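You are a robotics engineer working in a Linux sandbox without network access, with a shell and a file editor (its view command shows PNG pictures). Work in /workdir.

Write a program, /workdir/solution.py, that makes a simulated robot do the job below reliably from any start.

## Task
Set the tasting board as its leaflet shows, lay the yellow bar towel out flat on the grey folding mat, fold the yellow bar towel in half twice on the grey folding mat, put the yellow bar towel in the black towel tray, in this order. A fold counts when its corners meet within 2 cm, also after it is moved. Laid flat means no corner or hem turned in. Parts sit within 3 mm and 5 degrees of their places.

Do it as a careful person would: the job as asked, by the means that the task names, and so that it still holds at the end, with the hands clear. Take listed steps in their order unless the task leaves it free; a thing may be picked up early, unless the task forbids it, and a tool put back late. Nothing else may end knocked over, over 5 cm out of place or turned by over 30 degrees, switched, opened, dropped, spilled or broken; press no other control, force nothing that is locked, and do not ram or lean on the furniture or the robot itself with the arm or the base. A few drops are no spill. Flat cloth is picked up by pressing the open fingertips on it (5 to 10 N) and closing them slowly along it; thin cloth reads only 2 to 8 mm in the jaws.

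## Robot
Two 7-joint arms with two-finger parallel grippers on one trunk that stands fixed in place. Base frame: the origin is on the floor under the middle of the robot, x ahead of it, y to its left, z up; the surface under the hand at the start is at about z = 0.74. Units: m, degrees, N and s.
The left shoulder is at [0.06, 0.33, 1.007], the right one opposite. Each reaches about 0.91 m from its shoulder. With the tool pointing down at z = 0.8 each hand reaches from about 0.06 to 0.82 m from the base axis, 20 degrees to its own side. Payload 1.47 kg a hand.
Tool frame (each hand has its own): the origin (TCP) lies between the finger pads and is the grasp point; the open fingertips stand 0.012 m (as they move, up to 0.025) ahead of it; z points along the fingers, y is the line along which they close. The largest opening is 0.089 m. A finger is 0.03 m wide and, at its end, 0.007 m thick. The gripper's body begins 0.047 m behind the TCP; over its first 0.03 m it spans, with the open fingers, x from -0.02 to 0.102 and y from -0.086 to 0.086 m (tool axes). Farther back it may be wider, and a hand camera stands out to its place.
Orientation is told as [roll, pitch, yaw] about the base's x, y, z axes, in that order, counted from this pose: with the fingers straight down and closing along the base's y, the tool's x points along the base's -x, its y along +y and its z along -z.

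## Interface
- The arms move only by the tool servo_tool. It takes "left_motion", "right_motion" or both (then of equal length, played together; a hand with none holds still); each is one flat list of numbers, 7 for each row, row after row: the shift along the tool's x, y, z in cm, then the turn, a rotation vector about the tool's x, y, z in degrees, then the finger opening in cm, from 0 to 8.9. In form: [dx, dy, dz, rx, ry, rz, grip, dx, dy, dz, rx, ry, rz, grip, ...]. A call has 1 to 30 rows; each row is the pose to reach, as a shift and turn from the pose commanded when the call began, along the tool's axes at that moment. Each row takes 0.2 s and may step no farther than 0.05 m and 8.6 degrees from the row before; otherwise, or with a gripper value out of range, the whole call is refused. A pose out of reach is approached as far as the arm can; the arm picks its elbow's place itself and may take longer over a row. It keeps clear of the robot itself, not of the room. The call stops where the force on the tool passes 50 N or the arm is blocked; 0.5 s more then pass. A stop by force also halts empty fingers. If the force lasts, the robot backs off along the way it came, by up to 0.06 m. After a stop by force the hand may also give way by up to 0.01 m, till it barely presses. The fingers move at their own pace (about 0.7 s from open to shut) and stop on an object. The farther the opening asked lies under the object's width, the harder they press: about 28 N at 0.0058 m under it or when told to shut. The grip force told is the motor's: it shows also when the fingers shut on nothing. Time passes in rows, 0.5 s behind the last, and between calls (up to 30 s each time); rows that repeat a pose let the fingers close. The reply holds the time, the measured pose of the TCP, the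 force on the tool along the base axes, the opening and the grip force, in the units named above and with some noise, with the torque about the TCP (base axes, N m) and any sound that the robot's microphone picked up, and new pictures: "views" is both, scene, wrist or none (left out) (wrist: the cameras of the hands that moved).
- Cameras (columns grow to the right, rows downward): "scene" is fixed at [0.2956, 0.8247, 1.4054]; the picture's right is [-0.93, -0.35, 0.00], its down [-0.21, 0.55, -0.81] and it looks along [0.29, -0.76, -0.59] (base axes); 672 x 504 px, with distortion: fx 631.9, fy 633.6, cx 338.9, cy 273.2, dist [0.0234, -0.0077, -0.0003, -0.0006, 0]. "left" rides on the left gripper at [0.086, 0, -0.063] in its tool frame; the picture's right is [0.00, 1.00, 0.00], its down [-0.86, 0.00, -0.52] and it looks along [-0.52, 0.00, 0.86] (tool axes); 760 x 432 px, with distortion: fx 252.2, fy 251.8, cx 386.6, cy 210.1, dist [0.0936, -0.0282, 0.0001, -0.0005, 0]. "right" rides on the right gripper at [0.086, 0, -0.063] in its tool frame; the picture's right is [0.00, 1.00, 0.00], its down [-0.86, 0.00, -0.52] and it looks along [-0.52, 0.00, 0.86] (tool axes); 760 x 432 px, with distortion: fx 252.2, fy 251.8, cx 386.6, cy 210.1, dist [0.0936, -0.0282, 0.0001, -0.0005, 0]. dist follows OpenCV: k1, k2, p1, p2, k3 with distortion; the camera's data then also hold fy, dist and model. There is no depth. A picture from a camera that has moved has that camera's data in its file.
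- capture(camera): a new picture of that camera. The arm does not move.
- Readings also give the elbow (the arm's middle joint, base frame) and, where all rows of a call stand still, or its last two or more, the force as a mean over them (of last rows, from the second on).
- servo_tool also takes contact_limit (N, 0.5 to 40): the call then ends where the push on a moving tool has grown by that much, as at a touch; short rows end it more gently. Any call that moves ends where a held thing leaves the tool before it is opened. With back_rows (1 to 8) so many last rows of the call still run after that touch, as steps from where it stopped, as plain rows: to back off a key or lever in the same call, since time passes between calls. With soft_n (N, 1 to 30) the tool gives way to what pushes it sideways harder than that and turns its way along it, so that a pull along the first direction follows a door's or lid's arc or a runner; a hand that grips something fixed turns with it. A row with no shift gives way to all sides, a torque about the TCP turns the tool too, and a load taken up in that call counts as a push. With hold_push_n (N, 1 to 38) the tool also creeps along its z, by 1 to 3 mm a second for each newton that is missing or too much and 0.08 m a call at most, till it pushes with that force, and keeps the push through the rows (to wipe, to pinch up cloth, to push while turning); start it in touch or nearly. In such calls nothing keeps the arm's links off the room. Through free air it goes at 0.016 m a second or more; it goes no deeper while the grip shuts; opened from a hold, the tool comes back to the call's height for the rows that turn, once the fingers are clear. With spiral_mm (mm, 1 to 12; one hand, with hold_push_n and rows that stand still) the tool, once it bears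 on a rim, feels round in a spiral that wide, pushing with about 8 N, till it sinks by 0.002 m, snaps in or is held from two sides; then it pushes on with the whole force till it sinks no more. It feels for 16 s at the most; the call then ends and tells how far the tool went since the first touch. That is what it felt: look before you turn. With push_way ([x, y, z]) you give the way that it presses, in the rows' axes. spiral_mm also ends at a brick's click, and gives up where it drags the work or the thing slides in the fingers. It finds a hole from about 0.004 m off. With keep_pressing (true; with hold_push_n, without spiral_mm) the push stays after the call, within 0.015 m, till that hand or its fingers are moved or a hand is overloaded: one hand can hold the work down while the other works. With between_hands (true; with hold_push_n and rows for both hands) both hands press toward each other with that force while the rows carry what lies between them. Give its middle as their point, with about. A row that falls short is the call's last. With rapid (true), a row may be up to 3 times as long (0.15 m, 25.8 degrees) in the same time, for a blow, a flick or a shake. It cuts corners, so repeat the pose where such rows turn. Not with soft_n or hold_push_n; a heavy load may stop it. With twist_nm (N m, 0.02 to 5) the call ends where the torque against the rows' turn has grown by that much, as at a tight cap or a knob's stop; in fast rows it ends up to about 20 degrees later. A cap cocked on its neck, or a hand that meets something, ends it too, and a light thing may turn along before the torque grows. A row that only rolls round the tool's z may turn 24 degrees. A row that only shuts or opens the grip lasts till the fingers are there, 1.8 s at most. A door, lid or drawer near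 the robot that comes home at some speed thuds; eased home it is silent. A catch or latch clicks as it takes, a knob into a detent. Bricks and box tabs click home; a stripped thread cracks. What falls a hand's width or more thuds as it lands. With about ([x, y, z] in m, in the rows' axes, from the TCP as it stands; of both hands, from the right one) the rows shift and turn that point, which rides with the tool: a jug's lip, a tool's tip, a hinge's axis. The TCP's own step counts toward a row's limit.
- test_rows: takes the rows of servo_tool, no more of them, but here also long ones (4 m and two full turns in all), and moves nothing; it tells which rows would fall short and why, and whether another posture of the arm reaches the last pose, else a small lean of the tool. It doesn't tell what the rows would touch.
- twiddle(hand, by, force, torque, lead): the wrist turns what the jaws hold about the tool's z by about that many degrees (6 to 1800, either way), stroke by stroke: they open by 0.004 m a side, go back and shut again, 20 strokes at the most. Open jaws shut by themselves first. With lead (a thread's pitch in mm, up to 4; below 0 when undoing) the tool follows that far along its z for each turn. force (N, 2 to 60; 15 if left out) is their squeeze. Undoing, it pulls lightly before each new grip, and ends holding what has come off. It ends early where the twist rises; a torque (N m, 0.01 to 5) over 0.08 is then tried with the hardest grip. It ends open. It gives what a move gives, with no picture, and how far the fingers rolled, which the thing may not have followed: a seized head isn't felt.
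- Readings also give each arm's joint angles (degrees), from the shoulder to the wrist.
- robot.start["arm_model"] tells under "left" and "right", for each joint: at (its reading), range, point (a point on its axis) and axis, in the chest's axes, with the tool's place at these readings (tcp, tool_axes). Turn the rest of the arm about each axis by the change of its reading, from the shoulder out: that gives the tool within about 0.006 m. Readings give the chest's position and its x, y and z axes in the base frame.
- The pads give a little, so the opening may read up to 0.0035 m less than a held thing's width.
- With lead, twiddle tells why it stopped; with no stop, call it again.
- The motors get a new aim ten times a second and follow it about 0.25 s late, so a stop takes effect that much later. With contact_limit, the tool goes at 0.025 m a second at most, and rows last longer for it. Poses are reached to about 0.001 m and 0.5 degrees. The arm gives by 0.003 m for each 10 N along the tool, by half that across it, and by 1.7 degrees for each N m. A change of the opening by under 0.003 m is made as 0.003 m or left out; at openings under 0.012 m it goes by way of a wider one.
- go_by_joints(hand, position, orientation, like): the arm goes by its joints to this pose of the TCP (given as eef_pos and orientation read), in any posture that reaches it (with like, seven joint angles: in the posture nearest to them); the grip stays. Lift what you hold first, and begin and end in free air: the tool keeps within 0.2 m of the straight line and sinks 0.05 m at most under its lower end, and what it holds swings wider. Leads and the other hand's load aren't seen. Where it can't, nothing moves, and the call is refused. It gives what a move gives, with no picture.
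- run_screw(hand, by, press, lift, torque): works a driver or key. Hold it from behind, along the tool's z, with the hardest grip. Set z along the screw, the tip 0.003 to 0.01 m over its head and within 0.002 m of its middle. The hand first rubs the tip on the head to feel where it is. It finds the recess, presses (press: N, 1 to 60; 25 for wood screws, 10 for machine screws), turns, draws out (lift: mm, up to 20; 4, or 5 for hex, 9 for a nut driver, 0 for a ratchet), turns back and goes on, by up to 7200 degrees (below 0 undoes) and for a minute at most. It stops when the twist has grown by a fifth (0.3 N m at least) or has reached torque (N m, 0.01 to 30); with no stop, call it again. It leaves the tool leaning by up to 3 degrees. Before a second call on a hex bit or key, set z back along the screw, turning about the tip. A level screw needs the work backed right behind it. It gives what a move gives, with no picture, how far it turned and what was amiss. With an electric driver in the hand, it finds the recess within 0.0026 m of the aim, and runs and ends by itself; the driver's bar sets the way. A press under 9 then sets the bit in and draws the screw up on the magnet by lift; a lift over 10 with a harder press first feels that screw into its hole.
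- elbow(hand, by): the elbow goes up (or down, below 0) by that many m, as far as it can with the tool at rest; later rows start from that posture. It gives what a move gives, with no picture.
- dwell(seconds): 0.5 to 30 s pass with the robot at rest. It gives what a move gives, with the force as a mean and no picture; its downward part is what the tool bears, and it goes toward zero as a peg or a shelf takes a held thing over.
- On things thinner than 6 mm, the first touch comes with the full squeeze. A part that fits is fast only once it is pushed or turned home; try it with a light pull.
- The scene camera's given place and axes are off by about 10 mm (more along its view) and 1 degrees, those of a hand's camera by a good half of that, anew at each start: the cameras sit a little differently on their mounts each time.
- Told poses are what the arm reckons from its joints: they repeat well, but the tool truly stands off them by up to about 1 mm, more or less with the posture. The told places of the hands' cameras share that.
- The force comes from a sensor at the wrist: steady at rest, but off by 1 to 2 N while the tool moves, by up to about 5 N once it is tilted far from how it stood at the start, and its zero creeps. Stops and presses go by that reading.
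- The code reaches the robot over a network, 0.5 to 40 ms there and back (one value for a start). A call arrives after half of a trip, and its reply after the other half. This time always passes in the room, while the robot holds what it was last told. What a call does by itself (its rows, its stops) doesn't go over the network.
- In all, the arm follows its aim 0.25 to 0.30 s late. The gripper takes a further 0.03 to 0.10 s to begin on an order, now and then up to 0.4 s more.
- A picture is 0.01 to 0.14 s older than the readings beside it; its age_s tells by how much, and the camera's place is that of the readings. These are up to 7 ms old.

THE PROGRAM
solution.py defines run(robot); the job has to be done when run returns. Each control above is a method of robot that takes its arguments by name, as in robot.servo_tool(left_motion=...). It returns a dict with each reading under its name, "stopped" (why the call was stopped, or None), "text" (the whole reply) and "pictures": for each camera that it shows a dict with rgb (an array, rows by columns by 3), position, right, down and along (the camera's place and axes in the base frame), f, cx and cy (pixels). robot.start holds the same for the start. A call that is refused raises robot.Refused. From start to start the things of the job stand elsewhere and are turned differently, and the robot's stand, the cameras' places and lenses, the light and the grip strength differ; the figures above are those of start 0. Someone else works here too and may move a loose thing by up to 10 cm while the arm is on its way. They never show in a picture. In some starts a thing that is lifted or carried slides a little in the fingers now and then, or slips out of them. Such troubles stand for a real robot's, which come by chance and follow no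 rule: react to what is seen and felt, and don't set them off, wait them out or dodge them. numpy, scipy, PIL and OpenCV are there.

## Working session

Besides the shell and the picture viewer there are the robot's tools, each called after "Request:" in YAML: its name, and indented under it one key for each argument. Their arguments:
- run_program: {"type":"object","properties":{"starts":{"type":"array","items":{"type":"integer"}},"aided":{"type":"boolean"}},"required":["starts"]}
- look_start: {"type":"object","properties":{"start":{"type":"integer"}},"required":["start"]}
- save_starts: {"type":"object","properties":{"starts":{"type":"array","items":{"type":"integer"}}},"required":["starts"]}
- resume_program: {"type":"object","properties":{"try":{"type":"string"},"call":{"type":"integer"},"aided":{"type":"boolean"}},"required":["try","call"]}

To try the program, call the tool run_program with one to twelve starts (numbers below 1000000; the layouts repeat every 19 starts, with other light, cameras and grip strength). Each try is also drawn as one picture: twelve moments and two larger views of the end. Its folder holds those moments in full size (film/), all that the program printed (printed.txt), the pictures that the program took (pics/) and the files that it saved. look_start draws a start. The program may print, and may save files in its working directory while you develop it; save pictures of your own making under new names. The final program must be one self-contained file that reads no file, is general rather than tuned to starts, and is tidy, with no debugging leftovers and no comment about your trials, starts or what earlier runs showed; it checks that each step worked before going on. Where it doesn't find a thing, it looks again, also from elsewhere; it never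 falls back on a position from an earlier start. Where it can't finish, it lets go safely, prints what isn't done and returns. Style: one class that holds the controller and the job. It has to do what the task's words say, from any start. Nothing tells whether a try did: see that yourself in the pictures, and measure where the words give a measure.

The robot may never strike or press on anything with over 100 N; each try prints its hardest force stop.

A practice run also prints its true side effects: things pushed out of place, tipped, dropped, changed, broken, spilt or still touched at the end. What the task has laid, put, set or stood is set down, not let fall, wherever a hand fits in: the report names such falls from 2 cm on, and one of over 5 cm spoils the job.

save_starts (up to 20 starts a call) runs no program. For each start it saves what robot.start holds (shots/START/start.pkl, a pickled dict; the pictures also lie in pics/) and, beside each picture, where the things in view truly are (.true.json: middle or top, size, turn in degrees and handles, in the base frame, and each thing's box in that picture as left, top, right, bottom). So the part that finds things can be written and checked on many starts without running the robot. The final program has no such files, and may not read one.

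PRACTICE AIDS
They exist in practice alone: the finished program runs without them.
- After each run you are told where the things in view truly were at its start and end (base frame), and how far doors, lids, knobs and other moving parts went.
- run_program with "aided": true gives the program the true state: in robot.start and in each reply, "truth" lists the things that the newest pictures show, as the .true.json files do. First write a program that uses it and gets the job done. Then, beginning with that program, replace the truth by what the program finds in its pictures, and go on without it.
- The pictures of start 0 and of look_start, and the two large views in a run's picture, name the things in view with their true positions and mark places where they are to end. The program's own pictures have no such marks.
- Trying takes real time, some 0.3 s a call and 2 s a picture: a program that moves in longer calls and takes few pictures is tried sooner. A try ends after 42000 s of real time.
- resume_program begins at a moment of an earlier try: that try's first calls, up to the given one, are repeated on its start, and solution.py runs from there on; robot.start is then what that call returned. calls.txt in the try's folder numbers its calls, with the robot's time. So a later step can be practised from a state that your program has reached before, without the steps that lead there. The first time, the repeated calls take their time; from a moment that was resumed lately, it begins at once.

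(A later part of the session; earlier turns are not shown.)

View /tmp/a.png

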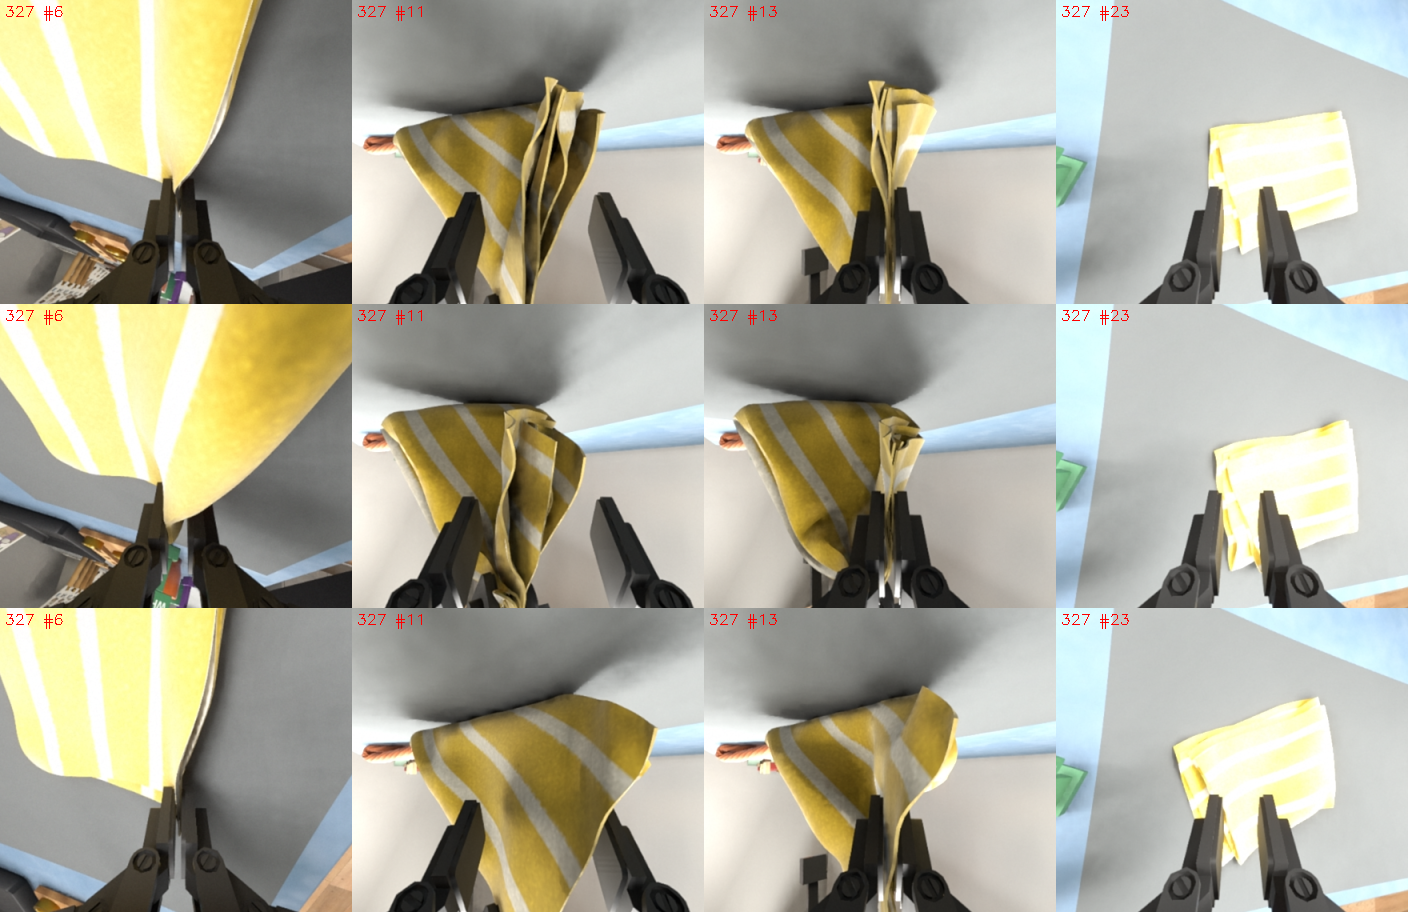

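```bash
cd /workdir && wc -l src/*.py dev/*.py && cat src/00_head.py src/10_things.py src/20_arms.py
```

```text
   108 src/00_head.py
   114 src/10_things.py
   128 src/20_arms.py
   256 src/30_see.py
   345 src/40_board.py
   166 src/50_cloth.py
   423 src/60_towel.py
    12 src/90_run.py
   140 dev/b2.py
    88 dev/base.py
    41 dev/dbg.py
    53 dev/ef.py
    19 dev/vis.py
    95 dev/x.py
   453 dev/x_old.py
  2441 total
"""Set the tasting board, then lay out, fold and stow the bar towel."""
import itertools

import cv2
import numpy as np
from numpy.linalg import norm
from scipy import ndimage
from scipy.spatial.transform import Rotation

LEFT, RIGHT = 'left', 'right'
HANDS = (LEFT, RIGHT)
SIDE = {LEFT: 1, RIGHT: -1}
SHOULDER = {hand: np.array([0.06, 0.33 * SIDE[hand]]) for hand in HANDS}
TABLE = 0.74
OPEN = 0.089
REACH = 0.705   # How far from its shoulder a hand works on the table.
PLAY = 0.017    # How much wider than a part the fingers open to pass it.


Mishap = RuntimeError


def vec(*values):
    return np.array(values, float)


def unit(heading):
    return vec(np.cos(np.radians(heading)), np.sin(np.radians(heading)))


def heading(v):
    return float(np.degrees(np.arctan2(v[1], v[0])))


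def wrap(angle, period=360):
    return (angle + period / 2) % period - period / 2


def diagonal(corner):
    """The heading from a corner of the towel into the cloth."""
    return corner['long'] + wrap(corner['short'] - corner['long']) / 2


def ramp(x, zero, one):
    return np.clip((x - zero) / (one - zero), 0, 1)


def frame(xy, yaw=0.0, z=TABLE):
    """4 x 4 pose of an upright thing."""
    pose = np.eye(4)
    pose[:3, :3] = Rotation.from_euler('z', yaw, degrees=True).as_matrix()
    pose[:3, 3] = xy[0], xy[1], z
    return pose


def carry(pose, points):
    return np.asarray(points) @ pose[:3, :3].T + pose[:3, 3]


def circle(radius, z, x=0.0, y=0.0):
    turn = np.linspace(0, 2 * np.pi, 33)
    return np.stack([x + radius * np.cos(turn), y + radius * np.sin(turn), np.full(33, z)], 1)


def rectangle(half_x, half_y, z, x=0.0, y=0.0):
    return np.array([(x + i * half_x, y + j * half_y, z)
                     for i, j in ((1, 1), (-1, 1), (-1, -1), (1, -1), (1, 1))])


def block(half_x, half_y, foot, top, x=0.0, y=0.0):
    return np.vstack([rectangle(half_x, half_y, z, x, y)[:4] for z in (foot, top)])


def lathe(*profile, every=1):
    return np.vstack([circle(radius, z)[:-1:every] for radius, z in profile])


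def aim(xy, z, yaw, lean=(0, 0)):
    """A hand's pose: place, turn about the vertical, and the way (degrees) that the fingers lean."""
    return vec(xy[0], xy[1], z, yaw, *lean)


def matrix(pose):
    turn = Rotation.from_rotvec([pose[5], -pose[4], 0], degrees=True) * Rotation.from_euler('z', pose[3], degrees=True)
    tool = np.eye(4)
    tool[:3, :3], tool[:3, 3] = turn.as_matrix() * (-1, 1, -1), pose[:3]
    return tool


def unmatrix(tool, near):
    """The hand's pose for a 4 x 4 tool pose, with the yaw nearest to the given one."""
    lean = unit(heading(tool[:2, 2])) * np.degrees(np.arccos(np.clip(-tool[2, 2], -1, 1)))
    upright = Rotation.from_rotvec([-lean[1], lean[0], 0], degrees=True).apply(-tool[:3, 0])
    return aim(tool[:2, 3], tool[2, 3], near + wrap(heading(upright) - near), lean)


REST = {hand: aim((0.3, 0.45 * SIDE[hand]), 1.05, 200 * SIDE[hand]) for hand in HANDS}


def easy_yaw(hand, xy):
    """The middle of the wrist's range over this place; it turns 170 degrees to either side."""
    return heading(vec(*xy[:2]) - SHOULDER[hand]) + 180 * SIDE[hand]


def tip_length(width):
    return float(np.interp(width, *FINGERTIP))


def spots(colour, weight, points):
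    """A clue to a thing: this colour is seen at these points of it (or not, with a weight below 0)."""
    return colour, weight, np.array(list(points), float)


def grid(xs, ys, *zs):
    return itertools.product(xs, ys, zs)


def border(half_x, half_y, z):
    """Points along the sides of a rectangle."""
    shares = np.linspace(-0.9, 0.9, 15)
    return [*grid((-half_x, half_x), shares * half_y, z), *grid(shares * half_x, (-half_y, half_y), z)]


# How far the fingertips stand ahead of the tool's origin, by opening.
FINGERTIP = (0, 0.02, 0.03, 0.04, 0.05, 0.07, OPEN), (0.0245, 0.0255, 0.0254, 0.0246, 0.0233, 0.019, 0.0125)
# Hue, its spread, and the least saturation.
HUES = {'orange': (14, 8, 0.38), 'green': (133, 33, 0.2), 'purple': (277, 24, 0.25), 'wood': (38, 16, 0.2)}
PARTS_AREA = (0.12, 0.84), (-0.30, 0.64)

MAT = {
    'solids': [], 'lines': [rectangle(0.17, 0.245, 0)], 'step': 0.01, 'turns': range(-45, 46, 3),
    'area': ((0.1, 0.8), (-0.65, 0.35)), 'cell': 0.005,
    'clues': [spots('blue', -1, border(0.162, 0.237, 0)), spots('blue', 1, border(0.178, 0.253, 0))]}
TRAY = {
    'solids': [], 'lines': [rectangle(0.1, 0.135, 0.025)], 'step': 0.01, 'turns': range(-90, 90, 4),
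    'area': ((0.3, 1.0), (-0.1, 0.7)), 'cell': 0.005,
    'clues': [spots('dark', 0.5, border(0.088, 0.123, 0.012)), spots('blue', -1, border(0.092, 0.127, 0.02)),
              spots('blue', 0.7, border(0.112, 0.147, 0.012))]}

# The board's x runs toward the shaker's end and its y toward the signs' slots.
COLUMNS = {'orange': -0.0885, 'green': -0.0225, 'purple': 0.0435}
CUP_ROW, SIGN_ROW, SHAKER_SEAT = -0.0188, 0.0362, (0.1055, 0.0273)
BOARD = {
    'solids': [], 'step': 0.005, 'turns': range(0, 180, 5), 'area': PARTS_AREA, 'cell': 0.0025,
    'lines': [line for x in COLUMNS.values() for line in (
        circle(0.022, 0.019, x, CUP_ROW), circle(0.0256, 0.019, x, CUP_ROW),
        rectangle(0.0187, 0.0089, 0.019, x, SIGN_ROW))]
    + [circle(0.0143, 0.024, *SHAKER_SEAT), circle(0.0183, 0.024, *SHAKER_SEAT),
       rectangle(0.105, 0.016, 0.019, -0.0225, 0.0365),
       np.c_[[-0.1275, -0.1275, 0.1275, 0.1275], [0.02, -0.0525, -0.0525, 0.0525], [0.011] * 4]],
    'clues': [spots('wood', 1, grid(np.arange(-0.12, 0.121, 0.01), np.arange(-0.045, 0.046, 0.01), 0.015)),
              spots('wood', -0.7, grid(np.arange(-0.12, 0.121, 0.01), (-0.065, 0.065), 0.015)),
              spots('wood', -0.3, grid((-0.14, 0.14), np.arange(-0.045, 0.046, 0.01), 0.015))]}
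# A part's origin is the middle of its foot. hold: how high on it the fingertips come.
# floor: the height of its seat over the table; rim: the seat's depth.
# clues find it standing, body in any pose. waists: heights at which it is taken
# when it lies, with its width there; depth: how far the fingertips then pass its axis.
SIGN = {
    'solids': [block(0.0178, 0.0079, 0, 0.016), block(0.0118, 0.0038, 0.016, 0.054),
               block(0.0248, 0.0039, 0.054, 0.08)],
    'lines': [rectangle(0.0248, 0.0039, 0.08), rectangle(0.0178, 0.0079, 0.016)],
    'step': 0.0025, 'turns': range(0, 180, 10), 'area': PARTS_AREA, 'cell': 0.0025,
    'height': 0.08, 'width': 0.008, 'hold': 0.057, 'floor': 0.009, 'rim': 0.01,
    'waists': [(0.067, 0.0496), (0.035, 0.0236), (0.008, 0.0356)], 'depth': 0.007,
    'clues': [spots('own', 0.35, grid(np.arange(-0.02, 0.021, 0.005), [0], 0.076)),
              spots('own', 0.35, grid(np.arange(-0.02, 0.021, 0.005), [0], 0.058)),
              spots('own', 0.3, grid((-0.008, 0, 0.008), [0], 0.034)),
              spots('own', -0.3, grid((-0.023, 0.023), [0], 0.034)),
              spots('own', -0.3, grid((-0.01, 0, 0.01), (-0.014, 0.014), 0.058))],
    'body': [spots('own', 0.4, grid((-0.021, -0.007, 0.007, 0.021), [0], 0.058, 0.076)),
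             spots('own', 0.25, grid((-0.008, 0.008), [0], 0.022, 0.034, 0.046)),
             spots('own', 0.35, block(0.014, 0.004, 0.004, 0.012)),
             spots('own', -0.3, grid((-0.02, 0.02), [0], 0.025, 0.035, 0.045)),
             spots('own', -0.15, grid((-0.012, 0.012), [0], -0.007, 0.086)),
             spots('own', -0.15, grid((-0.03, 0.03), [0], 0.008, 0.067)),
             spots('own', -0.2, grid((-0.008, 0.008), (-0.014, 0.014), 0.03, 0.07))]}
CUP = {
    'solids': [lathe((0.0197, 0), (0.0197, 0.009)), lathe((0.0197, 0.009), (0.0252, 0.02), (0.026, 0.052))],
    'lines': [circle(0.0231, 0.052)], 'step': 0.003, 'turns': [0], 'area': PARTS_AREA, 'cell': 0.0025,
    'height': 0.052, 'width': 0.052, 'hold': 0.037, 'floor': 0.012, 'rim': 0.007,
    'waists': [(0.032, 0.05), (0.015, 0.047)], 'depth': 0.016,
    'clues': [spots('own', 0.7, circle(0.0245, 0.052)), spots('own', 0.3, circle(0.021, 0.025)),
              spots('white', 0.3, circle(0.016, 0.052)), spots('own', -0.6, circle(0.012, 0.052))],
    'body': [spots('own', 0.9, lathe((0.017, 0.003), (0.021, 0.018), (0.022, 0.034), (0.0245, 0.049), every=4)),
             spots('own', -0.6, lathe((0.012, -0.006), (0.026, 0), (0.03, 0.025), (0.031, 0.054), every=4)),
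             spots('white', 0.15, lathe((0.013, 0.05), every=4)), spots('own', -0.15, lathe((0.013, 0.056), every=4))]}
SHAKER = {
    'solids': [lathe((0.0127, 0), (0.0132, 0.054), (0.0102, 0.058))],
    'lines': [circle(0.0102, 0.058)], 'step': 0.003, 'turns': [0], 'area': PARTS_AREA, 'cell': 0.0025,
    'height': 0.058, 'width': 0.026, 'hold': 0.034, 'floor': 0.012, 'rim': 0.012,
    'waists': [(0.034, 0.026), (0.015, 0.026)], 'depth': 0.012,
    'clues': [spots('white', 0.3, circle(0.005, 0.058)), spots('white', 0.3, circle(0.005, 0.02)),
              spots('edge', 0.6, circle(0.0105, 0.058)), spots('edge', -0.4, circle(0.003, 0.058)),
              spots('white', -0.2, circle(0.022, 0.058))],
    'body': [spots('pale', 1, lathe((0.009, 0.004), (0.009, 0.022), (0.009, 0.04), every=4)),
             spots('pale', -0.8, lathe((0.009, -0.006), (0.02, 0.004), (0.02, 0.022), (0.02, 0.04), every=4)),
             spots('pale', -0.2, lathe((0.011, 0.051), every=4)),
             spots('edge', 0.3, lathe((0.011, 0.051), (0.009, 0.058), every=4))]}
# The leaflet's order of work: name -> shape, colour and place on the board.
PARTS = {**{f'{colour} sign': (SIGN, colour, (x, SIGN_ROW)) for colour, x in COLUMNS.items()},
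         **{f'{colour} cup': (CUP, colour, (x, CUP_ROW)) for colour, x in COLUMNS.items()},
         'shaker': (SHAKER, 'white', SHAKER_SEAT)}



# The towel's stripes run along its long side.
LENGTH, BREADTH, PITCH = 0.41, 0.27, 0.0394
TOWEL_AREA, CELL = ((0.1, 1.0), (-0.7, 0.6)), 0.002
# What lies around a corner of the towel: a map, its mean that counts as wrong and as right, and the lines
# whose greatest mean counts: from, to, and how far across the stripes, all from the end of the outermost stripe.
CORNER = [('stripe', 0.4, 0.9, 0.004, 0.03, [0]),
          ('stripe', 0.2, 0.7, 0.03, 0.06, [-0.003, 0.003]),
          ('stripe', 0.3, 0.8, 0.007, 0.045, [PITCH - 0.002, PITCH + 0.002]),
          ('stripe', -0.8, 0.6, 0.01, 0.03, 2 * PITCH + vec(-0.005, 0, 0.005)),
          ('stripe', 0.5, 0.1, 0, 0.05, PITCH / 2 + vec(-0.004, 0.004)),
          ('stripe', 0.6, 0.15, 0.002, 0.04, [-0.011]),
          ('stripe', 0.6, 0.1, -0.009, -0.003, [0]),
          ('stripe', 0.6, 0.2, -0.02, -0.008, [PITCH]),
          ('stripe', 0.8, 0.45, 0.005, 0.05, np.arange(-0.052, -0.025, 0.004)),
          ('cloth', 0.4, 0.8, 0.004, 0.05, [-0.009]),
          ('cloth', -0.5, 0.8, 0.055, 0.085, [0]),
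          ('cloth', 0.6, 0.9, 0.01, 0.07, [0.06])]
class Job:
    """The arms' controller, the eyes and the steps of the job. A step that fails raises RuntimeError."""

    def __init__(self, robot):
        self.robot = robot
        self.reading = robot.start
        self.grip = {hand: self.width(hand) for hand in HANDS}
        self.told = {hand: unmatrix(self.tool(hand), self.wrist_yaw(hand)) for hand in HANDS}
        self.mount = {hand: np.zeros(6) for hand in HANDS}
        self.dice = np.random.default_rng(0)
        self.board = self.mat = self.tray = None
        self.parts = {}
        self.held = None
        self.laid_corners = []

    # ------------------------------------------------------------------ arms

    def tool(self, hand):
        tool = np.eye(4)
        turn = Rotation.from_euler('xyz', self.reading[hand + '_orientation'], degrees=True)
        tool[:3, :3], tool[:3, 3] = turn.as_matrix() * (-1, 1, -1), self.reading[hand + '_eef_pos']
        return tool

    def wrist_yaw(self, hand):
        """Roughly the hand's yaw, counted through whole turns as the last joint stands."""
        return easy_yaw(hand, self.reading[hand + '_eef_pos']) + SIDE[hand] * self.reading[hand + '_joint angles'][6]

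    def pose(self, hand):
        return unmatrix(self.tool(hand), self.told[hand][3])

    def shifted(self, hand, xy=(0, 0), up=0.0):
        return self.told[hand] + (*xy, up, 0, 0, 0)

    def width(self, hand):
        return self.reading[hand + '_width']

    @staticmethod
    def rows(origin, steps):
        """The controller's rows for (pose, opening) steps."""
        rows = []
        for pose, width in steps:
            step = np.linalg.inv(matrix(origin)) @ matrix(pose)
            turn = Rotation.from_matrix(step[:3, :3]).as_rotvec(degrees=True)
            rows += [*step[:3, 3] * 100, *turn, np.clip(width * 100, 0, 8.9)]
        return [float(number) for number in rows]

    def play(self, steps, **options):
        """Run each hand's steps, all hands together. Returns whether they ran to their end."""
        for first in range(0, min(map(len, steps.values())), 30):
            batch = {hand: steps[hand][first:first + 30] for hand in steps}
            motions = {hand + '_motion': self.rows(self.told[hand], batch[hand]) for hand in steps}
            self.reading = self.robot.servo_tool(**motions, **options)
            ended = self.reading['stopped'] or 'out of reach' in self.reading['text']
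            for hand in steps:
                goal, self.grip[hand] = batch[hand][-1]
                self.told[hand][3] = min((pose for pose, _ in batch[hand][::-1]),
                                         key=lambda pose: norm(matrix(pose) - self.tool(hand)))[3]
                error = self.pose(hand) - goal
                self.told[hand] = goal + error * (1 if ended or options or norm(error[:3]) > 0.003 else 0.3)
            if ended:
                return False
        return True

    def steps(self, ways, pace=0.04, rest=0, ease=True):
        """Even steps from where the hands are through their waypoints, which they pass together."""
        knots = {hand: np.array([self.told[hand], *way]) for hand, way in ways.items()}
        legs = np.diff(list(knots.values()), axis=1)
        cost = np.maximum(norm(legs[..., :3], axis=2) / pace, norm(legs[..., 3:], axis=2) / 7.5).max(0) + 1e-6
        marks = np.r_[0, np.cumsum(cost)]
        speed = np.ones(int(np.ceil(marks[-1])))
        if ease and len(speed) > 1:
            speed = np.r_[0.25, 0.6, speed[2:], 0.75, 0.45, 0.15]
        times = np.r_[np.cumsum(speed) / speed.sum(), np.ones(rest)] * marks[-1]
        return {hand: [(pose, self.grip[hand]) for pose in np.stack([np.interp(times, marks, k) for k in way.T], 1)]
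                for hand, way in knots.items()}

    def move(self, ways, pace=0.04, rest=0, grip=None):
        if grip is not None:
            self.grip.update(dict.fromkeys(ways, grip))
        return self.play(self.steps(ways, pace, rest))

    def go(self, hand, *way, **options):
        return self.move({hand: way or [self.told[hand]]}, **options)

    def feel(self, hand, pose, force, pace=0.004):
        """Go toward a pose until something is touched. Returns whether it was."""
        self.play(self.steps({hand: [pose]}, pace, ease=False), contact_limit=force)
        return bool(self.reading['stopped'])

    def reaches(self, hand, *way):
        """Whether the hand can follow this way from where it is."""
        steps = self.steps({hand: way}, ease=False)[hand]
        steps = steps[::-1][::len(steps) // 30 + 1][::-1]
        reply = self.robot.test_rows(**{hand + '_motion': self.rows(self.told[hand], steps)})
        return 'would fall short' not in reply['text']

    def travel(self, goals, clear=0.93, grip=None):
        """Rise to a height that is clear of everything, cross over, and come down on the goals."""
        def high(hand, pose):
            far = norm(pose[:2] - SHOULDER[hand]) > 0.66
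            return pose if pose[2] >= clear else aim(pose, clear, pose[3], pose[4:] * far)

        if self.move({hand: [high(hand, self.told[hand]), high(hand, goal), goal] for hand, goal in goals.items()},
                     rest=1, grip=grip):
            return True
        if self.reading['stopped']:
            return False
        for hand, goal in goals.items():
            if norm(self.pose(hand) - goal) > 8 or norm(self.pose(hand)[:3] - goal[:3]) > 0.02:
                self.untangle(hand, goal[3])
                self.go(hand, high(hand, goal), goal, rest=1)
        return all(norm(self.pose(hand)[:3] - goal[:3]) < 0.005 for hand, goal in goals.items())

    def untangle(self, hand, yaw):
        """Draw a hand that has fallen short toward its shoulder, and give its arm an easy posture."""
        way = heading(self.told[hand][:2] - SHOULDER[hand])
        xy = SHOULDER[hand] + 0.42 * unit(way)
        near = 0.8 * self.told[hand][:2] + 0.2 * xy
        self.go(hand, aim(near, max(self.told[hand][2], 0.9), self.told[hand][3]), aim(xy, 1.02, self.told[hand][3]))
        yaw = easy_yaw(hand, xy) + np.clip(yaw - easy_yaw(hand, xy), -150, 150)
        if self.pose(hand)[2] > 0.95:
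            like = -way * SIDE[hand], -17, 0, 120, 0, 75, (yaw - easy_yaw(hand, xy)) * SIDE[hand]
            try:
                self.reading = self.robot.go_by_joints(hand=hand, position=[*map(float, xy), 1.02],
                                                       orientation=[0, 0, float(wrap(yaw))], like=list(map(float, like)))
            except self.robot.Refused:
                return
            self.told[hand] = unmatrix(self.tool(hand), self.wrist_yaw(hand))
```

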